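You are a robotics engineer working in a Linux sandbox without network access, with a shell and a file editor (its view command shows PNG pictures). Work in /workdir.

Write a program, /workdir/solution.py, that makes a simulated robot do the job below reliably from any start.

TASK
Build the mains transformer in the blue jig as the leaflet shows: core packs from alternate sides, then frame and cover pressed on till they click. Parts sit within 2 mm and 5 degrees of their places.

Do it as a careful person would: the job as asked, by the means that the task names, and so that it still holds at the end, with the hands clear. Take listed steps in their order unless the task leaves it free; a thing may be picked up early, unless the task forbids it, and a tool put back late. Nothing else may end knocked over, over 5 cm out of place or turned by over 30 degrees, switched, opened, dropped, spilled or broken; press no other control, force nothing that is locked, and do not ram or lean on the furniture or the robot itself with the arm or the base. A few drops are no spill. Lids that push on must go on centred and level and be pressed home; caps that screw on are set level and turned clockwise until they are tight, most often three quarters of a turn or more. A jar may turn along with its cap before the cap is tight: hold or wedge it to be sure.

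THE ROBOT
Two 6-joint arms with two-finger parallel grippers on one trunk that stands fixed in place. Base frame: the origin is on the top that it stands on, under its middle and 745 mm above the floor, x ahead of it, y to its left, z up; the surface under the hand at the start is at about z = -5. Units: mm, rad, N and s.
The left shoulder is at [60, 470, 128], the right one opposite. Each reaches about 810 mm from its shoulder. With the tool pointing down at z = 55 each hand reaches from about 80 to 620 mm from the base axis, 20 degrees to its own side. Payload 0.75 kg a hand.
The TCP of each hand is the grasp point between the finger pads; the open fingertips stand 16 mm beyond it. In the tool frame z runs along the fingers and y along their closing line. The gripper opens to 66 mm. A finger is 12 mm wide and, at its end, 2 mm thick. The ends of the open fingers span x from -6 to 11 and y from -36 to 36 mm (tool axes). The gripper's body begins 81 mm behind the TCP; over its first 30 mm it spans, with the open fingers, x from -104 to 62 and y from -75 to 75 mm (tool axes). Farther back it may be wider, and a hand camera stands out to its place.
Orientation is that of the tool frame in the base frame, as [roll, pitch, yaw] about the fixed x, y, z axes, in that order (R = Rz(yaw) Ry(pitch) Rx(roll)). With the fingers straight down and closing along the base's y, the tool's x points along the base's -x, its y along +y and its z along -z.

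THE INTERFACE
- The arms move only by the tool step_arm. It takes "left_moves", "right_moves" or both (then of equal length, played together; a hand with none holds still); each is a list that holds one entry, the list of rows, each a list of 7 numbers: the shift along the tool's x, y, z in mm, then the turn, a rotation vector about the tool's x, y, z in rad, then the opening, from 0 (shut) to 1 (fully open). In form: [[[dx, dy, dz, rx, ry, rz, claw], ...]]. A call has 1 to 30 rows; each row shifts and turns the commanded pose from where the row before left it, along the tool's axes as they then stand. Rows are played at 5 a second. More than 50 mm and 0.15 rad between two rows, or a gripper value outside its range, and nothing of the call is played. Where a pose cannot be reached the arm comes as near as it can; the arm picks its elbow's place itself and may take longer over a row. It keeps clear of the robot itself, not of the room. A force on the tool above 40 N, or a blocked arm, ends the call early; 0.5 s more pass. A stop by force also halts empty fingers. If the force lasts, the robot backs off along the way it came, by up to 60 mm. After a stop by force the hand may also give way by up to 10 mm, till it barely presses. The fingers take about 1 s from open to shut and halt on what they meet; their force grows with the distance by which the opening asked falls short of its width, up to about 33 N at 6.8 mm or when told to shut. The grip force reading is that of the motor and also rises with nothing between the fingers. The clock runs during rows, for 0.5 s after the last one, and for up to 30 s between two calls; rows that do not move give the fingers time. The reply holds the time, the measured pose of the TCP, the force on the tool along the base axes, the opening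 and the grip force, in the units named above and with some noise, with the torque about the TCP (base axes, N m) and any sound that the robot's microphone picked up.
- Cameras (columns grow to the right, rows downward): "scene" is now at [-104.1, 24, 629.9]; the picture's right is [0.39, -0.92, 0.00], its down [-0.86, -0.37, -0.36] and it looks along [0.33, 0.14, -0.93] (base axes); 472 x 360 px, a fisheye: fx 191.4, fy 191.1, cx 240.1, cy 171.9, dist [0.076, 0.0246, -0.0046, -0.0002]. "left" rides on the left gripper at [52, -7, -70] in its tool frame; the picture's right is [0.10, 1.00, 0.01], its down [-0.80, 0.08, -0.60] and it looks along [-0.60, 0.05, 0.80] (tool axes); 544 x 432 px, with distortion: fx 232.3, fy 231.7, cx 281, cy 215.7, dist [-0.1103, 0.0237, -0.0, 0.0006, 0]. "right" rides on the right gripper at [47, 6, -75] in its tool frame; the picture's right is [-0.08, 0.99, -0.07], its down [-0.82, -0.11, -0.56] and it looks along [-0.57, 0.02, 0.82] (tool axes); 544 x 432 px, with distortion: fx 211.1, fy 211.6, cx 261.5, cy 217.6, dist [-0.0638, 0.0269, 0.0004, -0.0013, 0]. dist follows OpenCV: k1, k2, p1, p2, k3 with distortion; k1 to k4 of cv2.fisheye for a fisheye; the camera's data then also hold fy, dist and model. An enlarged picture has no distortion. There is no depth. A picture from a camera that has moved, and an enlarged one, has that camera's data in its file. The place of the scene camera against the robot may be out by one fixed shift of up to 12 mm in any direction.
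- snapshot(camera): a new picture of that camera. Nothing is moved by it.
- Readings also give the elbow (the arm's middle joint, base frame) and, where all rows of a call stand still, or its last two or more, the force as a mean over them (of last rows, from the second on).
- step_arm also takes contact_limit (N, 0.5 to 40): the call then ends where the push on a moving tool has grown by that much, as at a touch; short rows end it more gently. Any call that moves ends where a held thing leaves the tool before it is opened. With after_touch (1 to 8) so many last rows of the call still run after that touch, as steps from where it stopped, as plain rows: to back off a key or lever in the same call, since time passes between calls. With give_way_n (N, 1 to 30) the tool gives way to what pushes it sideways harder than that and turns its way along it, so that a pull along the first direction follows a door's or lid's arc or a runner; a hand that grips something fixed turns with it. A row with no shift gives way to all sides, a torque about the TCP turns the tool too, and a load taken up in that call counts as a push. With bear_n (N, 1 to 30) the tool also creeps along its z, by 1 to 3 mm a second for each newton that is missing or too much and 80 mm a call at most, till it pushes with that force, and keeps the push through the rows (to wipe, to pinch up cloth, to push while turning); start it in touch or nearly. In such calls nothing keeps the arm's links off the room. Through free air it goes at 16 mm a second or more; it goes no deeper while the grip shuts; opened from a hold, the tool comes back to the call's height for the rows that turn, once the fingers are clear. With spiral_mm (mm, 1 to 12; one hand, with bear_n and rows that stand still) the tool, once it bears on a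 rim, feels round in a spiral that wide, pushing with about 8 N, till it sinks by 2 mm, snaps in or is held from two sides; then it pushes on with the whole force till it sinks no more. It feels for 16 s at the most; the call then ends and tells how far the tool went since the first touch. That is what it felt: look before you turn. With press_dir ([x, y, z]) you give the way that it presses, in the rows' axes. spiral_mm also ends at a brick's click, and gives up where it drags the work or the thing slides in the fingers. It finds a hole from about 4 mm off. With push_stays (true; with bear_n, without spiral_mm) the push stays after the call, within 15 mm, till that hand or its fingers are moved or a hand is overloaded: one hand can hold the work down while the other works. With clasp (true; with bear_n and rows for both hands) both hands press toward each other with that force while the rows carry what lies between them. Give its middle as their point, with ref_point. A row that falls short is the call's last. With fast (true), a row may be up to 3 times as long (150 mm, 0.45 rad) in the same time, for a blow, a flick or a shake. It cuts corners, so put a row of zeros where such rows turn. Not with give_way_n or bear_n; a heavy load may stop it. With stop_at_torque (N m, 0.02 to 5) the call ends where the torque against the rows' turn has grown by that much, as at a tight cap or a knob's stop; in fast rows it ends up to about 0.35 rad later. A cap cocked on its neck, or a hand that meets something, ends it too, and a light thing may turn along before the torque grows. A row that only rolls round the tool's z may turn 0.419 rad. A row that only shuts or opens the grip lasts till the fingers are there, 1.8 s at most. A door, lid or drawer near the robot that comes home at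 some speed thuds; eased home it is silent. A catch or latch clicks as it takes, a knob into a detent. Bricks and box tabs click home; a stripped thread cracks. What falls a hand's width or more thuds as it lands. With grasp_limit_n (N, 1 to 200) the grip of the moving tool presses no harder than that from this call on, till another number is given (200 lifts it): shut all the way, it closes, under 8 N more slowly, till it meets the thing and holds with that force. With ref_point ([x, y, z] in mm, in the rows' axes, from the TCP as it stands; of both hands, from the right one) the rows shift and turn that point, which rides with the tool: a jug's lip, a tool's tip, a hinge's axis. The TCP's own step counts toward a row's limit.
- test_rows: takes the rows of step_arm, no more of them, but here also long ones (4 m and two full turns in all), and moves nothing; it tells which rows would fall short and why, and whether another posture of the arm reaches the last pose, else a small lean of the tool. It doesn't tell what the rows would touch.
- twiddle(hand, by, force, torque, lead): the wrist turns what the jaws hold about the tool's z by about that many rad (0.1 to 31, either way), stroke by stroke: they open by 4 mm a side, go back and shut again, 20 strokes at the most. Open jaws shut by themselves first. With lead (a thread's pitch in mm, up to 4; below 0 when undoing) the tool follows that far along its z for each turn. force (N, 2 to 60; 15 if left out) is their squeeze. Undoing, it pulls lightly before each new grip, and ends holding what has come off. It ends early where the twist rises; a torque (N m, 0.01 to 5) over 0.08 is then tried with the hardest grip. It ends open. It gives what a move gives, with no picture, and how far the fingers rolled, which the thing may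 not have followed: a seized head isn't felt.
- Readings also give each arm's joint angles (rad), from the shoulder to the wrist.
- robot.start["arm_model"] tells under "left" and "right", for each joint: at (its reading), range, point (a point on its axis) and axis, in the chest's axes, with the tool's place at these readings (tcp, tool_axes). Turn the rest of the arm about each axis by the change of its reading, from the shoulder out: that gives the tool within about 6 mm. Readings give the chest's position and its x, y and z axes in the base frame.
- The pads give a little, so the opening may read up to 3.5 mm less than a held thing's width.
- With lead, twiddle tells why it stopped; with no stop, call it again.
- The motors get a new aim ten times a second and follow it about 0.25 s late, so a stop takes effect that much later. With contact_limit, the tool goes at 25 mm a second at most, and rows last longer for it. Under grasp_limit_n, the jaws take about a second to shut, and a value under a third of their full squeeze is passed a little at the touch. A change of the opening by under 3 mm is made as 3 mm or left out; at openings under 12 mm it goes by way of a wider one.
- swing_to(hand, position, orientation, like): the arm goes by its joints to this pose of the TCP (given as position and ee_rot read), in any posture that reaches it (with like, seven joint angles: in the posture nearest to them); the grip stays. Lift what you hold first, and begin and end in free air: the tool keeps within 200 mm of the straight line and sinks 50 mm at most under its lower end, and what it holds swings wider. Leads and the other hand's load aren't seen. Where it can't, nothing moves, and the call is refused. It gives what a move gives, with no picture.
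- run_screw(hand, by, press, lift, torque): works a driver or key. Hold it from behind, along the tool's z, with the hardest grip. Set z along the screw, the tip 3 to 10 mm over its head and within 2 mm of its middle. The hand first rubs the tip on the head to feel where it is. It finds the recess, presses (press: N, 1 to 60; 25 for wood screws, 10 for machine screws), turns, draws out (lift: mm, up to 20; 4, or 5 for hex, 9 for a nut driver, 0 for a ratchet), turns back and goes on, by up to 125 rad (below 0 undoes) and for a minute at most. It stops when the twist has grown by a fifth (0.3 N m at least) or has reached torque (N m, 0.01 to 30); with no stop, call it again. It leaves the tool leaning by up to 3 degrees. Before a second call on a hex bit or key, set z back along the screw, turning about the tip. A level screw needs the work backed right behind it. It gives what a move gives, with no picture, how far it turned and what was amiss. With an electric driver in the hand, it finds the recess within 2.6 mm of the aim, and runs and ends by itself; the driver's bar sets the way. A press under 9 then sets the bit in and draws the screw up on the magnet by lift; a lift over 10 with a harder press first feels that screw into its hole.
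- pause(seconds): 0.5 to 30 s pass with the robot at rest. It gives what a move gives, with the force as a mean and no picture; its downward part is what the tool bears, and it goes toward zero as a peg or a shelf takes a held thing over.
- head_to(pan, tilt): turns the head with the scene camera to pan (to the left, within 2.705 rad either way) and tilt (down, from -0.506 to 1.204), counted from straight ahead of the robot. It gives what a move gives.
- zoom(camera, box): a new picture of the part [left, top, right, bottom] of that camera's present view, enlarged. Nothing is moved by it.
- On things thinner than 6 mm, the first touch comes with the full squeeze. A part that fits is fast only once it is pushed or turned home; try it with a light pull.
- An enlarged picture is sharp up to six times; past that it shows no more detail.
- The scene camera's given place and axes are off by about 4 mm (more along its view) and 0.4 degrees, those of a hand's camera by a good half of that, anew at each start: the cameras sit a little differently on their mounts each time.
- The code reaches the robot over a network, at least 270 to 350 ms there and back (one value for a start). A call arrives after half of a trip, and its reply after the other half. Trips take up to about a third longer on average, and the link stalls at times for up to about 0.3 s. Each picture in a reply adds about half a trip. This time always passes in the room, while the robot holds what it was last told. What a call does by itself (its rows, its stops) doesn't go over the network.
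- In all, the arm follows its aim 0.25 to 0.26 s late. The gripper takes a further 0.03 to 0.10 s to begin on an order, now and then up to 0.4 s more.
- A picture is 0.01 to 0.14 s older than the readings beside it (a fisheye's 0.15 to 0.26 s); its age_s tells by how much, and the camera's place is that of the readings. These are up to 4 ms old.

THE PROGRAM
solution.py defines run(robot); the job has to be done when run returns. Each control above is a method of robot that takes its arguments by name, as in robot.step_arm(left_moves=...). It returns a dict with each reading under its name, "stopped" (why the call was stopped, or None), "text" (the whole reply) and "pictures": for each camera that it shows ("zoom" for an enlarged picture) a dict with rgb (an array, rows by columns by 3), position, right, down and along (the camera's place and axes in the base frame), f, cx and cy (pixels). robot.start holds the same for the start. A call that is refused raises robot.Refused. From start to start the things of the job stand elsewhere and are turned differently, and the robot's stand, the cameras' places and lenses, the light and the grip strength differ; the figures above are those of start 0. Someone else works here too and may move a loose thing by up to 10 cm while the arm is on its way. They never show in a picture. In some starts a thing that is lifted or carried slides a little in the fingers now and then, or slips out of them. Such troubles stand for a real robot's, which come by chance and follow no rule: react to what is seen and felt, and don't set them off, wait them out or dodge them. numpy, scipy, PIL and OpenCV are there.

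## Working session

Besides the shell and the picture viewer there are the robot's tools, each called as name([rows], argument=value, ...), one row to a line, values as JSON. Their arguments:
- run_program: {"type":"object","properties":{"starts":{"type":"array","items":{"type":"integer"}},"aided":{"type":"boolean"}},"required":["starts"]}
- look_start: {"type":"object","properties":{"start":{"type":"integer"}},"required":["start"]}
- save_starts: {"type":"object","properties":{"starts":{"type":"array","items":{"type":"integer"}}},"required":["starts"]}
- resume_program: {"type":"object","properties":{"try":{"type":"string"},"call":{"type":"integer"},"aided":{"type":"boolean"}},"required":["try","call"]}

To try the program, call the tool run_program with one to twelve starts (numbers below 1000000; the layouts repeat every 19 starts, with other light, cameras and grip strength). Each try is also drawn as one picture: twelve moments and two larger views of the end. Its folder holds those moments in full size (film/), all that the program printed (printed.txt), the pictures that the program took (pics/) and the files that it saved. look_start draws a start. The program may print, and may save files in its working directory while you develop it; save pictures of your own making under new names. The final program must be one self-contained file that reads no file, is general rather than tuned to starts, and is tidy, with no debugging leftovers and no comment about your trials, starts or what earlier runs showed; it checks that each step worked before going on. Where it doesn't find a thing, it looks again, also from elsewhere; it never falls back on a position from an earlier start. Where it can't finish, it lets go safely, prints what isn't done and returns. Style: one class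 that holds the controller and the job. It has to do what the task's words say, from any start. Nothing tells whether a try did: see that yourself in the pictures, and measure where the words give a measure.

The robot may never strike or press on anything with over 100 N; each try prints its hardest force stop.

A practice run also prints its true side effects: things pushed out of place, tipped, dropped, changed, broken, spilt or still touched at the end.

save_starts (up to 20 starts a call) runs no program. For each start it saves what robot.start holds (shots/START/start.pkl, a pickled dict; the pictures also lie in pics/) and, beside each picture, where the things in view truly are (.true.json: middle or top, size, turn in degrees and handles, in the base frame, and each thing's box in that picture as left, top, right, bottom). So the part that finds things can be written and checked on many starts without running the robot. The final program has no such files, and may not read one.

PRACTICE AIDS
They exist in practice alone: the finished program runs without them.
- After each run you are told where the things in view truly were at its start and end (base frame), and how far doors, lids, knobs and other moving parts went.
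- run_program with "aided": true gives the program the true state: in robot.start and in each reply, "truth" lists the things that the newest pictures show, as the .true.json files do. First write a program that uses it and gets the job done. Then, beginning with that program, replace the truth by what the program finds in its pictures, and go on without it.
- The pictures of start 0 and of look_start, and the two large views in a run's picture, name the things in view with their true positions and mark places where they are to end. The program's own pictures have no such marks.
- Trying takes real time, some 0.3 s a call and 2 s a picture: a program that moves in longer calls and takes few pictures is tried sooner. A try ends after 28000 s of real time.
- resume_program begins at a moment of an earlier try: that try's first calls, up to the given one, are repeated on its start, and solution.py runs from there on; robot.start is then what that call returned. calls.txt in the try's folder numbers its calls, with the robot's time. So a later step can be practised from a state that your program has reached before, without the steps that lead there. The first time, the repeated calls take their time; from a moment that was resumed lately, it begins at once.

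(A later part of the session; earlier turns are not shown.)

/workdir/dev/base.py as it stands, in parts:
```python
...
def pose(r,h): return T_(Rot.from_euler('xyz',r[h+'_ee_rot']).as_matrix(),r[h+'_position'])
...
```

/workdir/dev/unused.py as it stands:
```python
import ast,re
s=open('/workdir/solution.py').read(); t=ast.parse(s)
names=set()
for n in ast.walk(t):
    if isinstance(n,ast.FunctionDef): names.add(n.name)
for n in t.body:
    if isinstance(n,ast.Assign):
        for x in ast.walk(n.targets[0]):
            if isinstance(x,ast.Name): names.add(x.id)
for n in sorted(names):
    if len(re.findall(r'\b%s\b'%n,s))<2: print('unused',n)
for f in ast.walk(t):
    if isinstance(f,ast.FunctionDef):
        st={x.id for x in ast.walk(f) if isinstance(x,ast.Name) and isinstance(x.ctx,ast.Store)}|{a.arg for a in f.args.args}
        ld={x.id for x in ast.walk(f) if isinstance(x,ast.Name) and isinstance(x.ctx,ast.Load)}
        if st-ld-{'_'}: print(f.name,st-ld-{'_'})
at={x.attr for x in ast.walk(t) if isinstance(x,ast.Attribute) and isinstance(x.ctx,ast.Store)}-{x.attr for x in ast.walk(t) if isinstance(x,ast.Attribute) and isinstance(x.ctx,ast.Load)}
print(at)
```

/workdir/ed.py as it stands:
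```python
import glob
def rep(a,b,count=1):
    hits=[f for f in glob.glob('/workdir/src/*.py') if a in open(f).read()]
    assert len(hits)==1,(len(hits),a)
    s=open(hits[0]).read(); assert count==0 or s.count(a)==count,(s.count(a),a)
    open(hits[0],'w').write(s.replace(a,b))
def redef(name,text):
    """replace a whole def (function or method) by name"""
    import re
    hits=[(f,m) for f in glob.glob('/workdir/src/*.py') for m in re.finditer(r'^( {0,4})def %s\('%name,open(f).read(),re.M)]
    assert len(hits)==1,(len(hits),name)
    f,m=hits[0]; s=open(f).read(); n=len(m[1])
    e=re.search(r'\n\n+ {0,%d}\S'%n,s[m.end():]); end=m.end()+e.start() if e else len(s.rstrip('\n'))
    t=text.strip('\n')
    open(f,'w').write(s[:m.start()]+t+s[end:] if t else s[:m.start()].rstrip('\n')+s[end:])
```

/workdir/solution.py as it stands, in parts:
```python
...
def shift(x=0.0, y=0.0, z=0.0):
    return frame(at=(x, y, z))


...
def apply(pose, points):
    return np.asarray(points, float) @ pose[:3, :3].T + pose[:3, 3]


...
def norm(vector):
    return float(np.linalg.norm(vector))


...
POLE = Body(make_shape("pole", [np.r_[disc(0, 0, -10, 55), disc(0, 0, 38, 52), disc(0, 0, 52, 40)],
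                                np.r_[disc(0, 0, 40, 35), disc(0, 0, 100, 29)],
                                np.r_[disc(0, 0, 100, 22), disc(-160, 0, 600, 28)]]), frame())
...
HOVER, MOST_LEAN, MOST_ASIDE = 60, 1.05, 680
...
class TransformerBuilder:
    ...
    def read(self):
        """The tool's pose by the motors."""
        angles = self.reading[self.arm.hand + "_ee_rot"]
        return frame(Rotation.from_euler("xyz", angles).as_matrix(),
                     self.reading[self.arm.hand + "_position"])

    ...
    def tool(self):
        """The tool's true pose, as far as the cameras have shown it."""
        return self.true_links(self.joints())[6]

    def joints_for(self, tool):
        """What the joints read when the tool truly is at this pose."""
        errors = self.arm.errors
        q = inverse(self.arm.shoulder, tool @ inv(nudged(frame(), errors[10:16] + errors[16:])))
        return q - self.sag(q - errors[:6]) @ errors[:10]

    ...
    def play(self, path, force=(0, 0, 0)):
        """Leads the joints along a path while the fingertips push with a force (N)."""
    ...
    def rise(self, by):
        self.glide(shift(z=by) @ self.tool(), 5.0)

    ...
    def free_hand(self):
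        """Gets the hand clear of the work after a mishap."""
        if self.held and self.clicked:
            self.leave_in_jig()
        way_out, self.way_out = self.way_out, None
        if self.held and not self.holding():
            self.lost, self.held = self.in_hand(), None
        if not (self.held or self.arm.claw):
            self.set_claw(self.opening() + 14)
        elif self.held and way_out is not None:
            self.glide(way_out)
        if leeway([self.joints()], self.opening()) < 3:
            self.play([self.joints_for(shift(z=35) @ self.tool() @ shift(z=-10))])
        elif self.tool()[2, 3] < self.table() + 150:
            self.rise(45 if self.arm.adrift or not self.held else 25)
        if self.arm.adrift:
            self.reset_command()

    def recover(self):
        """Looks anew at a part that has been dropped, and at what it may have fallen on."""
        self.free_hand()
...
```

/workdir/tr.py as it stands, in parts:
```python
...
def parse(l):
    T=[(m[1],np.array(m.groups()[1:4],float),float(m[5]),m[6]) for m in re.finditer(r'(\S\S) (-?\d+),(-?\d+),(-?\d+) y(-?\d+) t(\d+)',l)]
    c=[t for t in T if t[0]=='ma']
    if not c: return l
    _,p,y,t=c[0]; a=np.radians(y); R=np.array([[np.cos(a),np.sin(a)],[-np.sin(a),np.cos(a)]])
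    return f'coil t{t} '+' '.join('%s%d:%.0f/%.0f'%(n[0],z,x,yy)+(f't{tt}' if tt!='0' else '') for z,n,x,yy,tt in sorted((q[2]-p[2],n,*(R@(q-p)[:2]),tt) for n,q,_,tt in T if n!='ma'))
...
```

```bash
cd /workdir && cat > /tmp/e.py <<'EOF'
from ed import *
rep('''            self.rise(45 if self.arm.adrift or not self.held else 25)
''','''            try:
                self.rise(45 if self.arm.adrift or not self.held else 25)
            except RuntimeError:
                out = apply(self.tool(), (0, 0, -HOVER))[:2] - POLE.pose[:2, 3]
                self.play([self.joints_for(shift(*30 * out / norm(out), 30) @ self.tool())])
''')
EOF
PYTHONPATH=/workdir python /tmp/e.py; diff -r src old/src13; python make.py final; awk 'length>100' solution.py; python dev/unused.py; python -c "import ast;ast.parse(open('/workdir/solution.py').read())"; grep -c DBG solution.py; sed -n 1,40p solution.py; cat make.py
```

```text
diff -r src/f_motion.py old/src13/f_motion.py
41d40
< TIME_LIMIT = 4200
115,118d113
< 
<     def mind_time(self):
<         if self.reading["time"] - self.robot.start["time"] > TIME_LIMIT:
<             raise LookupError("the job takes too long")
diff -r src/g_look.py old/src13/g_look.py
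372d371
<             self.mind_time()
diff -r src/h_job.py old/src13/h_job.py
583c583
<         Notes an I pack that has sprung out, or else gives how far the packs are from their places.
---
>         Notes an I pack that has sprung out, and gives how far the others are from their places.
601c601
<         return {} if gone else {k: overhang(view, pack) for k, pack in packs.items()}
---
>         return {k: overhang(view, pack) for k, pack in packs.items() if k not in gone}
650,651c650
<             with contextlib.suppress(RuntimeError):
<                 self.set_claw(self.opening() + 14)
---
>             self.set_claw(self.opening() + 14)
657,661c656
<             try:
<                 self.rise(45 if self.arm.adrift or not self.held else 25)
<             except RuntimeError:
<                 out = apply(self.tool(), (0, 0, -HOVER))[:2] - POLE.pose[:2, 3]
<                 self.play([self.joints_for(shift(*30 * out / norm(out), 30) @ self.tool())])
---
>             self.rise(45 if self.arm.adrift or not self.held else 25)
732d726
<             self.mind_time()
2446 lines
unused __init__
set()
0
"""Builds an EI mains transformer in its jig with two soft-jointed arms.

The scene camera finds the things.  The hand cameras then measure, by fitting
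solid models to edges, where a part lies, how it sits in the fingers and where
the jig is; every fine move closes the loop on these measurements.
Lengths are in mm, angles in rad, and poses are 4 x 4 matrices.
"""
import contextlib
import functools
import itertools
from collections import Counter, namedtuple
from types import SimpleNamespace

import cv2
import numpy as np
from scipy.spatial import ConvexHull
from scipy.spatial.transform import Rotation

HANDS = ("left", "right")
DEG = np.pi / 180

Shape = namedtuple("Shape", "name solids low high points tangents bulges patches halo")
Body = namedtuple("Body", "shape pose scale", defaults=[1.0])
View = namedtuple("View", "picture pose f size tone maps")
Fit = namedtuple("Fit", "body support information")
Plan = namedtuple("Plan", "cost arm index part grip berth", defaults=[None])


# ---------------------------------------------------------------- geometry

def frame(rot=None, at=None):
    pose = np.eye(4)
    if rot is not None:
        pose[:3, :3] = rot
    if at is not None:
        pose[:3, 3] = at
    return pose


def shift(x=0.0, y=0.0, z=0.0):
import glob,sys,re
parts=[open(f).read().strip('\n') for f in sorted(glob.glob('/workdir/src/[a-z]_*.py'))]
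s=''
for p in parts: s+=('' if not s else '\n\n' if p.startswith(' ') else '\n\n\n')+p
s+='\n'
if 'final' in sys.argv: s=''.join(l for l in s.splitlines(True) if not l.rstrip().endswith('# dbg'))
else: s=s.replace('import itertools\n','import itertools\nimport sys; sys.path.insert(0, "/workdir/dev"); import dbg as DBG\n',1)
compile(s,'solution.py','exec'); open('/workdir/solution.py','w').write(s); print(len(s.splitlines()),'lines')
```

run_program(starts=[200,201,202,203,204,205,206,207,208,209,210,211])

```text
start 200: the program ran to its end; ended at 2668 s after 1058 calls; force stops 0; side effects: none; picture: runs/052_start200/film.png
truly, at the start (base frame, mm): mains coil middle [177.0, 154.0, 21.0], turned 106.0 degrees; e-shaped core pack middle [-87.0, -244.0, 9.0], turned 46.0 degrees; straight core pack middle [247.0, -12.0, 9.0], turned 139.0 degrees; e-shaped core pack middle [-29.0, -184.0, 9.0], turned 46.0 degrees; straight core pack middle [315.0, 55.0, 9.0], turned -120.0 degrees; e-shaped core pack middle [-143.0, -187.0, 9.0], turned 82.0 degrees; straight core pack middle [211.0, 18.0, 9.0], turned 65.0 degrees; e-shaped core pack middle [-108.0, -110.0, 9.0], turned -85.0 degrees; straight core pack middle [260.0, 93.0, 9.0], turned 139.0 degrees; clamp frame middle [364.0, -50.0, 10.0], turned 118.0 degrees; terminal cover middle [258.0, 195.0, -1.0], turned 140.0 degrees; short pack rest middle [253.0, 40.0, -2.0], turned 49.0 degrees
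truly, at the end (base frame, mm): straight core pack middle [98.0, -78.0, 27.0], turned -136.0 degrees; straight core pack middle [71.0, -105.0, 36.0], turned -135.0 degrees; straight core pack middle [70.0, -105.0, 52.0], turned 45.0 degrees; straight core pack middle [97.0, -78.0, 44.0], turned 44.0 degrees; clamp frame middle [84.0, -92.0, 42.0], turned 44.0 degrees; terminal cover middle [84.0, -92.0, 74.0], turned 45.0 degrees
Mishap in step 5: stopped in row 11 (right hand): the held thing left the tool; the commanded pose is now the measured one.
Mishap in step 9: stopped in row 6 (right hand): the held thing left the tool; the commanded pose is now the measured one.
The transformer is built; the frame and the cover have clicked.

start 201: the program ran to its end; ended at 1479 s after 775 calls; force stops 0; side effects: none; picture: runs/052_start201/film.png
truly, at the start (base frame, mm): mains coil middle [282.0, 81.0, 23.0], turned 26.0 degrees; e-shaped core pack middle [42.0, -344.0, 13.0], turned 78.0 degrees; straight core pack middle [60.0, 175.0, 13.0], turned 20.0 degrees; e-shaped core pack middle [60.0, -256.0, 13.0], turned 78.0 degrees; e-shaped core pack middle [-50.0, -325.0, 13.0], turned 78.0 degrees; straight core pack middle [7.0, 219.0, 13.0], turned 145.0 degrees; e-shaped core pack middle [-32.0, -238.0, 13.0], turned 78.0 degrees; straight core pack middle [57.0, 291.0, 13.0], turned 145.0 degrees; clamp frame middle [308.0, -66.0, 13.0], turned -176.0 degrees; terminal cover middle [172.0, 97.0, 3.0], turned -129.0 degrees
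truly, at the end (base frame, mm): mains coil middle [149.0, -83.0, 43.0], turned -97.0 degrees; e-shaped core pack middle [149.0, -78.0, 51.0], turned -97.0 degrees; clamp frame middle [149.0, -83.0, 41.0], turned -96.0 degrees; terminal cover middle [149.0, -83.0, 71.0], turned -97.0 degrees
The transformer is built; the frame and the cover have clicked.

start 202: the program ran to its end; ended at 1324 s after 716 calls; force stops 0; side effects: none; picture: runs/052_start202/film.png
truly, at the start (base frame, mm): mains coil middle [333.0, 210.0, 25.0], turned -122.0 degrees; e-shaped core pack middle [132.0, -299.0, 13.0], turned -128.0 degrees; straight core pack middle [156.0, 174.0, 13.0], turned -179.0 degrees; e-shaped core pack middle [155.0, -213.0, 13.0], turned 75.0 degrees; straight core pack middle [155.0, 259.0, 13.0], turned -179.0 degrees; e-shaped core pack middle [69.0, -275.0, 13.0], turned -18.0 degrees; straight core pack middle [88.0, 169.0, 13.0], turned -32.0 degrees; e-shaped core pack middle [68.0, -198.0, 13.0], turned -122.0 degrees; straight core pack middle [98.0, 258.0, 13.0], turned -179.0 degrees; clamp frame middle [227.0, 18.0, 14.0], turned -10.0 degrees; terminal cover middle [225.0, 442.0, 3.0], turned -164.0 degrees; long pack rest middle [98.0, -245.0, 2.0], turned 75.0 degrees
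truly, at the end (base frame, mm): mains coil middle [100.0, 24.0, 47.0], turned -104.0 degrees; e-shaped core pack middle [101.0, 29.0, 56.0], turned -104.0 degrees; clamp frame middle [100.0, 24.0, 45.0], turned -104.0 degrees; terminal cover middle [100.0, 24.0, 78.0], turned 76.0 degrees; long pack rest middle [98.0, -245.0, 2.0], turned 75.0 degrees; short pack rest middle [127.0, 216.0, 2.0], turned 91.0 degrees
The transformer is built; the frame and the cover have clicked.

start 203: the program ran to its end; ended at 1407 s after 734 calls; force stops 0; side effects: none; picture: runs/052_start203/film.png
truly, at the start (base frame, mm): mains coil middle [152.0, -140.0, 19.0], turned -115.0 degrees; e-shaped core pack middle [-44.0, -331.0, 8.0], turned 53.0 degrees; straight core pack middle [154.0, 22.0, 8.0], turned 133.0 degrees; e-shaped core pack middle [9.0, -262.0, 8.0], turned -158.0 degrees; straight core pack middle [220.0, 82.0, 8.0], turned 133.0 degrees; e-shaped core pack middle [-102.0, -287.0, 8.0], turned -143.0 degrees; straight core pack middle [114.0, 66.0, 8.0], turned 133.0 degrees; e-shaped core pack middle [-70.0, -210.0, 8.0], turned -90.0 degrees; straight core pack middle [179.0, 126.0, 8.0], turned 133.0 degrees; clamp frame middle [347.0, 42.0, 8.0], turned -61.0 degrees; terminal cover middle [251.0, 230.0, -2.0], turned -46.0 degrees; short pack rest middle [167.0, 74.0, -3.0], turned 43.0 degrees
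truly, at the end (base frame, mm): mains coil middle [82.0, -89.0, 40.0], turned -136.0 degrees; e-shaped core pack middle [85.0, -86.0, 49.0], turned -136.0 degrees; clamp frame middle [82.0, -89.0, 38.0], turned 44.0 degrees; terminal cover middle [82.0, -89.0, 70.0], turned 44.0 degrees
The transformer is built; the frame and the cover have clicked.

start 204: the program ran to its end; ended at 1933 s after 880 calls; force stops 0; side effects: none; picture: runs/052_start204/film.png
truly, at the start (base frame, mm): mains coil middle [103.0, -195.0, 27.0], turned -75.0 degrees; e-shaped core pack middle [-167.0, -257.0, 16.0], turned 44.0 degrees; straight core pack middle [268.0, 3.0, 15.0], turned 148.0 degrees; e-shaped core pack middle [-103.0, -196.0, 16.0], turned -136.0 degrees; straight core pack middle [329.0, 68.0, 15.0], turned 27.0 degrees; e-shaped core pack middle [-238.0, -178.0, 16.0], turned 46.0 degrees; straight core pack middle [221.0, 33.0, 15.0], turned 148.0 degrees; e-shaped core pack middle [-167.0, -129.0, 16.0], turned 44.0 degrees; straight core pack middle [270.0, 98.0, 15.0], turned 154.0 degrees; clamp frame middle [187.0, 108.0, 16.0], turned -43.0 degrees; terminal cover middle [289.0, 200.0, 6.0], turned 70.0 degrees; short pack rest middle [267.0, 54.0, 5.0], turned 58.0 degrees
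truly, at the end (base frame, mm): e-shaped core pack middle [37.0, -104.0, 58.0], turned -128.0 degrees; straight core pack middle [23.0, -122.0, 41.0], turned 53.0 degrees; straight core pack middle [46.0, -92.0, 49.0], turned 53.0 degrees; straight core pack middle [45.0, -92.0, 33.0], turned -127.0 degrees; straight core pack middle [23.0, -122.0, 58.0], turned 52.0 degrees; clamp frame middle [35.0, -108.0, 47.0], turned 53.0 degrees; terminal cover middle [35.0, -108.0, 79.0], turned 53.0 degrees
Mishap in step 8: stopped in row 5 (right hand): the held thing left the tool; the commanded pose is now the measured one.
Mishap in step 10: stopped in row 9 (right hand): the held thing left the tool; the commanded pose is now the measured one.
The transformer is built; the frame and the cover have clicked.

start 205: the program ran to its end; ended at 1464 s after 766 calls; force stops 0; side effects: none; picture: runs/052_start205/film.png
truly, at the start (base frame, mm): mains coil middle [227.0, 75.0, 25.0], turned 95.0 degrees; e-shaped core pack middle [183.0, 349.0, 14.0], turned -160.0 degrees; straight core pack middle [80.0, -243.0, 14.0], turned -138.0 degrees; e-shaped core pack middle [104.0, 320.0, 14.0], turned -160.0 degrees; straight core pack middle [159.0, -251.0, 14.0], turned 76.0 degrees; e-shaped core pack middle [212.0, 266.0, 14.0], turned -160.0 degrees; straight core pack middle [90.0, -176.0, 14.0], turned 76.0 degrees; e-shaped core pack middle [133.0, 238.0, 14.0], turned -160.0 degrees; straight core pack middle [173.0, -197.0, 14.0], turned 76.0 degrees; clamp frame middle [209.0, -55.0, 14.0], turned 111.0 degrees; terminal cover middle [105.0, 153.0, 4.0], turned -104.0 degrees; long pack rest middle [160.0, 294.0, 3.0], turned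 -160.0 degrees; short pack rest middle [125.0, -214.0, 3.0], turned -14.0 degrees
truly, at the end (base frame, mm): mains coil middle [127.0, -8.0, 47.0], turned 87.0 degrees; e-shaped core pack middle [127.0, -3.0, 55.0], turned -92.0 degrees; clamp frame middle [127.0, -8.0, 45.0], turned 87.0 degrees; terminal cover middle [127.0, -8.0, 77.0], turned -93.0 degrees; long pack rest middle [160.0, 294.0, 3.0], turned -160.0 degrees; short pack rest middle [125.0, -214.0, 3.0], turned -14.0 degrees
The transformer is built; the frame and the cover have clicked.

start 206: the program ran to its end; ended at 4216 s after 1378 calls; force stops 0; side effects: none; picture: runs/052_start206/film.png
truly, at the start (base frame, mm): mains coil middle [172.0, -187.0, 17.0], turned 173.0 degrees; e-shaped core pack middle [-131.0, -292.0, 8.0], turned -117.0 degrees; straight core pack middle [325.0, 118.0, 8.0], turned 144.0 degrees; e-shaped core pack middle [-57.0, -228.0, 8.0], turned 134.0 degrees; straight core pack middle [377.0, 190.0, 8.0], turned 144.0 degrees; e-shaped core pack middle [-189.0, -256.0, 8.0], turned 61.0 degrees; straight core pack middle [277.0, 153.0, 8.0], turned 144.0 degrees; e-shaped core pack middle [-160.0, -182.0, 8.0], turned -120.0 degrees; straight core pack middle [330.0, 225.0, 8.0], turned 144.0 degrees; clamp frame middle [199.0, 109.0, 7.0], turned 147.0 degrees; terminal cover middle [113.0, 49.0, -2.0], turned 116.0 degrees; short pack rest middle [327.0, 171.0, -3.0], turned 54.0 degrees
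truly, at the end (base frame, mm): mains coil middle [98.0, -86.0, 37.0], turned 50.0 degrees; e-shaped core pack middle [101.0, -84.0, 45.0], turned -130.0 degrees; straight core pack middle [110.0, -73.0, 22.0], turned 50.0 degrees; straight core pack middle [110.0, -73.0, 37.0], turned 49.0 degrees; straight core pack middle [87.0, -100.0, 45.0], turned -130.0 degrees; e-shaped core pack middle [100.0, -83.0, 30.0], turned -131.0 degrees; straight core pack middle [86.0, -99.0, 30.0], turned -131.0 degrees; clamp frame middle [283.0, -138.0, 16.0], turned -11.0 degrees; terminal cover middle [158.0, 86.0, -2.0], turned 160.0 degrees; short pack rest middle [327.0, 171.0, -3.0], turned 54.0 degrees
Mishap in step 6: stopped in row 18 (right hand): the held thing left the tool; the commanded pose is now the measured one.
Mishap in step 8: stopped in row 29 (right hand): the held thing left the tool; the commanded pose is now the measured one.
Mishap in step 10: stopped in row 21 (right hand): the held thing left the tool; the commanded pose is now the measured one.
Mishap in step 10: no hand can take the frame.
Stopped, as the job takes too long.  Not done: frame, cover.

start 207: the program ran to its end; ended at 1586 s after 818 calls; force stops 0; side effects: none; picture: runs/052_start207/film.png
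truly, at the start (base frame, mm): mains coil middle [380.0, -76.0, 25.0], turned 86.0 degrees; e-shaped core pack middle [-7.0, -332.0, 14.0], turned -68.0 degrees; straight core pack middle [154.0, 70.0, 14.0], turned 135.0 degrees; e-shaped core pack middle [17.0, -244.0, 14.0], turned -153.0 degrees; straight core pack middle [217.0, 132.0, 14.0], turned 135.0 degrees; e-shaped core pack middle [-109.0, -294.0, 14.0], turned 71.0 degrees; straight core pack middle [112.0, 112.0, 14.0], turned 135.0 degrees; e-shaped core pack middle [-81.0, -211.0, 14.0], turned 71.0 degrees; straight core pack middle [175.0, 174.0, 14.0], turned 135.0 degrees; clamp frame middle [342.0, 118.0, 14.0], turned -94.0 degrees; terminal cover middle [92.0, -10.0, 4.0], turned 135.0 degrees; short pack rest middle [164.0, 122.0, 3.0], turned 45.0 degrees
truly, at the end (base frame, mm): mains coil middle [103.0, -142.0, 47.0], turned 57.0 degrees; e-shaped core pack middle [106.0, -138.0, 56.0], turned -123.0 degrees; straight core pack middle [93.0, -158.0, 56.0], turned 57.0 degrees; clamp frame middle [103.0, -142.0, 46.0], turned 57.0 degrees; terminal cover middle [103.0, -142.0, 78.0], turned -123.0 degrees
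Mishap in step 10: stopped in row 5 (right hand): the held thing left the tool; the commanded pose is now the measured one.
Mishap in step 10: stopped in row 6 (right hand): the held thing left the tool; the commanded pose is now the measured one.
The transformer is built; the frame and the cover have clicked.

start 208: the program ran to its end; ended at 1743 s after 861 calls; force stops 0; side effects: none; picture: runs/052_start208/film.png
truly, at the start (base frame, mm): mains coil middle [19.0, -202.0, 24.0], turned 129.0 degrees; e-shaped core pack middle [-78.0, -308.0, 14.0], turned 59.0 degrees; straight core pack middle [251.0, 6.0, 15.0], turned 127.0 degrees; e-shaped core pack middle [-32.0, -232.0, 14.0], turned 59.0 degrees; straight core pack middle [320.0, 57.0, 15.0], turned 127.0 degrees; e-shaped core pack middle [-158.0, -260.0, 14.0], turned 59.0 degrees; straight core pack middle [224.0, 32.0, 15.0], turned -62.0 degrees; e-shaped core pack middle [-102.0, -195.0, 14.0], turned -130.0 degrees; straight core pack middle [282.0, 118.0, 15.0], turned 45.0 degrees; clamp frame middle [97.0, 115.0, 14.0], turned -161.0 degrees; terminal cover middle [74.0, 303.0, 4.0], turned 118.0 degrees; short pack rest middle [268.0, 55.0, 4.0], turned 37.0 degrees
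truly, at the end (base frame, mm): mains coil middle [118.0, -80.0, 45.0], turned 52.0 degrees; straight core pack middle [129.0, -66.0, 30.0], turned -128.0 degrees; e-shaped core pack middle [116.0, -84.0, 45.0], turned 52.0 degrees; straight core pack middle [129.0, -67.0, 45.0], turned 52.0 degrees; e-shaped core pack middle [121.0, -77.0, 53.0], turned -128.0 degrees; straight core pack middle [108.0, -95.0, 38.0], turned -128.0 degrees; straight core pack middle [108.0, -94.0, 53.0], turned 52.0 degrees; clamp frame middle [118.0, -80.0, 43.0], turned -128.0 degrees; terminal cover middle [118.0, -80.0, 74.0], turned -128.0 degrees
Mishap in step 4: stopped in row 8 (right hand): the held thing left the tool; the commanded pose is now the measured one.
Mishap in step 11: a pose was out of reach.
Mishap in step 11: a pose was out of reach.
Mishap in step 11: a pose was out of reach.
Mishap in step 11: a pose was out of reach.
Mishap in step 11: a pose was out of reach.
Mishap in step 11: a pose was out of reach.
Mishap in step 11: the fingers did not close on the cover.
Mishap in step 11: a pose was out of reach.
Mishap in step 11: a pose was out of reach.
The transformer is built; the frame and the cover have clicked.

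start 209: the program ran to its end; ended at 1503 s after 760 calls; force stops 0; side effects: none; picture: runs/052_start209/film.png
truly, at the start (base frame, mm): mains coil middle [337.0, 232.0, 23.0], turned 157.0 degrees; e-shaped core pack middle [-100.0, -210.0, 13.0], turned 28.0 degrees; straight core pack middle [241.0, 66.0, 13.0], turned 152.0 degrees; e-shaped core pack middle [-21.0, -169.0, 13.0], turned 28.0 degrees; straight core pack middle [306.0, 115.0, 13.0], turned 123.0 degrees; e-shaped core pack middle [-143.0, -128.0, 13.0], turned 28.0 degrees; straight core pack middle [200.0, 116.0, 13.0], turned 123.0 degrees; e-shaped core pack middle [-75.0, -79.0, 13.0], turned -104.0 degrees; straight core pack middle [282.0, 155.0, 13.0], turned -83.0 degrees; clamp frame middle [125.0, -189.0, 13.0], turned 32.0 degrees; terminal cover middle [243.0, 409.0, 3.0], turned 55.0 degrees; short pack rest middle [253.0, 116.0, 2.0], turned 33.0 degrees
truly, at the end (base frame, mm): mains coil middle [108.0, -24.0, 45.0], turned 45.0 degrees; e-shaped core pack middle [105.0, -27.0, 45.0], turned 46.0 degrees; straight core pack middle [122.0, -11.0, 29.0], turned -134.0 degrees; straight core pack middle [96.0, -37.0, 53.0], turned -134.0 degrees; e-shaped core pack middle [112.0, -21.0, 37.0], turned -134.0 degrees; e-shaped core pack middle [112.0, -21.0, 53.0], turned -135.0 degrees; straight core pack middle [96.0, -37.0, 37.0], turned 46.0 degrees; clamp frame middle [108.0, -24.0, 43.0], turned 46.0 degrees; terminal cover middle [108.0, -24.0, 74.0], turned -135.0 degrees
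The transformer is built; the frame and the cover have clicked.

start 210: the program ran to its end; ended at 1334 s after 722 calls; force stops 0; side effects: none; picture: runs/052_start210/film.png
truly, at the start (base frame, mm): mains coil middle [265.0, 99.0, 29.0], turned 98.0 degrees; e-shaped core pack middle [96.0, 307.0, 18.0], turned -179.0 degrees; straight core pack middle [64.0, -188.0, 17.0], turned 55.0 degrees; e-shaped core pack middle [20.0, 302.0, 18.0], turned 3.0 degrees; straight core pack middle [138.0, -239.0, 17.0], turned 55.0 degrees; e-shaped core pack middle [92.0, 222.0, 18.0], turned -141.0 degrees; straight core pack middle [88.0, -146.0, 17.0], turned -80.0 degrees; e-shaped core pack middle [11.0, 215.0, 18.0], turned -50.0 degrees; straight core pack middle [162.0, -199.0, 17.0], turned -51.0 degrees; clamp frame middle [176.0, 298.0, 19.0], turned 99.0 degrees; terminal cover middle [231.0, -1.0, 8.0], turned -41.0 degrees; short pack rest middle [118.0, -189.0, 6.0], turned -35.0 degrees; long pack rest middle [55.0, 261.0, 7.0], turned -179.0 degrees
truly, at the end (base frame, mm): mains coil middle [100.0, 46.0, 52.0], turned 91.0 degrees; e-shaped core pack middle [100.0, 41.0, 53.0], turned 91.0 degrees; straight core pack middle [101.0, 26.0, 61.0], turned 91.0 degrees; e-shaped core pack middle [100.0, 50.0, 61.0], turned -89.0 degrees; e-shaped core pack middle [100.0, 50.0, 44.0], turned -89.0 degrees; straight core pack middle [100.0, 65.0, 36.0], turned -89.0 degrees; e-shaped core pack middle [101.0, 41.0, 36.0], turned 92.0 degrees; clamp frame middle [100.0, 46.0, 50.0], turned 91.0 degrees; terminal cover middle [100.0, 46.0, 84.0], turned -89.0 degrees
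The transformer is built; the frame and the cover have clicked.

start 211: the program ran to its end; ended at 1398 s after 736 calls; force stops 0; side effects: none; picture: runs/052_start211/film.png
truly, at the start (base frame, mm): mains coil middle [21.0, 337.0, 27.0], turned -144.0 degrees; e-shaped core pack middle [-17.0, -263.0, 16.0], turned 58.0 degrees; straight core pack middle [344.0, 81.0, 16.0], turned 144.0 degrees; e-shaped core pack middle [5.0, -174.0, 16.0], turned 64.0 degrees; straight core pack middle [405.0, 151.0, 16.0], turned 55.0 degrees; e-shaped core pack middle [-113.0, -211.0, 16.0], turned 64.0 degrees; straight core pack middle [305.0, 117.0, 16.0], turned -93.0 degrees; e-shaped core pack middle [-84.0, -139.0, 16.0], turned -32.0 degrees; straight core pack middle [348.0, 188.0, 16.0], turned 144.0 degrees; clamp frame middle [122.0, 307.0, 17.0], turned 51.0 degrees; terminal cover middle [303.0, 21.0, 7.0], turned 55.0 degrees; short pack rest middle [346.0, 134.0, 6.0], turned 54.0 degrees
truly, at the end (base frame, mm): mains coil middle [114.0, -59.0, 48.0], turned -120.0 degrees; straight core pack middle [105.0, -74.0, 57.0], turned -120.0 degrees; straight core pack middle [123.0, -43.0, 33.0], turned -120.0 degrees; e-shaped core pack middle [116.0, -55.0, 57.0], turned -120.0 degrees; straight core pack middle [106.0, -74.0, 41.0], turned -120.0 degrees; straight core pack middle [123.0, -43.0, 49.0], turned 61.0 degrees; clamp frame middle [114.0, -59.0, 46.0], turned 60.0 degrees; terminal cover middle [114.0, -59.0, 77.0], turned 61.0 degrees
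The transformer is built; the frame and the cover have clicked.
```

```bash
cd /workdir && cp solution.py old/final3.py && ls runs/052_start206 runs/052_start206/film && ls runs/052_start206/pics | wc -l && cat resume.txt | head; cat dev/dbg.py; cat exp.py; cat mont.py
```

```text
runs/052_start206:
calls.txt
film
film.png
pics
printed.txt
solution.py

runs/052_start206/film:
00_0s.png
01_779s.png
02_2017s.png
03_2504s.png
04_2837s.png
05_3124s.png
06_3433s.png
07_3580s.png
08_3605s.png
09_3878s.png
10_3908s.png
11_4216s.png
880
/workdir/runs/047_start152/ck/735.pkl
"""debug hooks; lines that use them end with '# dbg' and are stripped from the final program"""
import numpy as np, cv2, pickle, os, time
np.set_printoptions(precision=2,suppress=True,linewidth=200)
U=np.array([1,1,1,57.3,57.3,57.3]); G={}; N=dict(call=0,view=0,t0=time.time()); TRUTH=[]
def fmt(a):
    if isinstance(a,(float,np.floating)): return f'{a:.3f}'
    return str(a)
def say(*a):
    with open('log.txt','a') as f: f.write(f'[{N["call"]}] '+' '.join(fmt(x) for x in a)+'\n')
class Wrap:
    def __init__(s,r):
        s._r=r; s.start=r.start; s.Refused=r.Refused
        if r.start.get('time',9)>1: s.start=dict(pickle.load(open('/workdir/shots/0/start.pkl','rb')),time=9)
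    def __getattr__(s,k):
        f=getattr(s._r,k)
        def g(**kw):
            N['call']+=1; r=f(**kw)
            ex=[l for l in r['text'].split('\n') if not l.startswith(('time','left_','right_','chest','head','left joints','right joints','stops so far'))]
            if ex and k not in('zoom','snapshot'): say('TXT',k,ex)
            if r.get('truth'): TRUTH[:]=r['truth'] if not isinstance(r['truth'],dict) else r['truth']['things']
            return r
        return g
def wrap(robot,g): G.update(g); return Wrap(robot)
def pack(b): return (b.shape.name if b.shape.name!='fingers' else ('fingers',2*(b.shape.high[1]-1.4-.405*70)),b.pose,b.scale)
def view(tag,v,bodies,others,score,off=None,prior=None,doubt=None,white=None):
    N['view']+=1; os.makedirs('v',exist_ok=True)
    say('V%d'%N['view'],tag,score,'' if off is None else off*[1,1,1,57.3,57.3,57.3])
    pic=dict(v.picture); pic['rgb']=cv2.imencode('.jpg',pic['rgb'],[cv2.IMWRITE_JPEG_QUALITY,96,cv2.IMWRITE_JPEG_SAMPLING_FACTOR,cv2.IMWRITE_JPEG_SAMPLING_FACTOR_444])[1]
    pickle.dump(dict(tag=tag,pic=pic,pose=v.pose,bodies=[pack(b) for b in bodies],others=[pack(b) for b in others],score=score,prior=prior and pack(prior),doubt=doubt,white=white,truth=list(TRUTH),call=N['call']),open('v/%d.pkl'%N['view'],'wb'))
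def move(b,tag,q,q0,force=None):
    tag+="F" if force is not None and np.any(force) else ""
    e=G['gap'](b.true_links(q)[6],b.tool())
    with open('moves.txt','a') as f: f.write(f'{N["call"]} {tag} {b.arm.hand} {b.held.shape.name[:3].strip().replace(" ","") if b.held else "-"} '+' '.join(f'{x:.4f}' for x in np.r_[q,q0,b.joints(),b.arm.bias,e,b.reading[b.arm.hand+'_force']])+'\n')
def truth(name,near):
    T=[t for t in TRUTH if name in t['name'] and np.linalg.norm(np.array(t['centre'][:2])-near[:2])<60]
    say('TRUE',' | '.join(f"{t['name'][:2]} {t['centre'][0]:.0f},{t['centre'][1]:.0f},{t['centre'][2]:.0f} y{t['yaw']:.0f} t{t['tilt']}" for t in T))
def _enc(x):
    if isinstance(x,G['Body']): return ('BODY',)+pack(x)
    if isinstance(x,list): return [_enc(y) for y in x]
    return x
def _dec(x):
    if isinstance(x,tuple) and len(x)==4 and isinstance(x[0],str) and x[0]=='BODY':
        S={s.name:s for s in [G[k] for k in 'JIG COIL E_PACK I_PACK FRAME COVER LEAFLET STAND'.split()]+[G['POLE'].shape]+G['RESTS']}
        return G['Body'](S[x[1]],x[2],x[3])
    if isinstance(x,list): return [_dec(y) for y in x]
    return x
def checkpoint(b,tag=''):
    d={k:_enc(v) for k,v in b.__dict__.items() if k not in('robot','view')}
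    d['reading']={k:v for k,v in d['reading'].items() if k!='pictures'}
    os.makedirs('ck',exist_ok=True); pickle.dump(d,open('ck/%d.pkl'%N['call'],'wb')); say('CHECKPOINT',tag,'robot time',b.reading['time'],'real',time.time()-N['t0'])
def restore(b):
    if b.robot.start['time']<1: return False
    p=open('/workdir/resume.txt').read().strip()
    b.__dict__.update({k:_dec(v) if k!='arms' else v for k,v in pickle.load(open(p,'rb')).items()}); N['call']=int(os.path.basename(p)[:-4]); return True
"""exp.py file : solution.py = sources + experiment"""
import sys,subprocess
subprocess.run(['python','/workdir/make.py'])
open('/workdir/solution.py','a').write('\n\n'+open(sys.argv[1]).read())
import sys
from PIL import Image
def mont(files,out='pics/m.png',cols=3,w=None):
    ims=[Image.open(f).convert('RGB') for f in files]
    if w: ims=[i.resize((w,int(i.height*w/i.width)),Image.LANCZOS) for i in ims]
    W=max(i.width for i in ims);H=max(i.height for i in ims)
    rows=(len(ims)+cols-1)//cols
    M=Image.new('RGB',(W*min(cols,len(ims)),H*rows))
    for k,i in enumerate(ims): M.paste(i,(W*(k%cols),H*(k//cols)))
    M.save(out)
if __name__=='__main__':
    cols=int(sys.argv[1]); w=int(sys.argv[2])
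    mont(sys.argv[3:],cols=cols,w=w or None)
```

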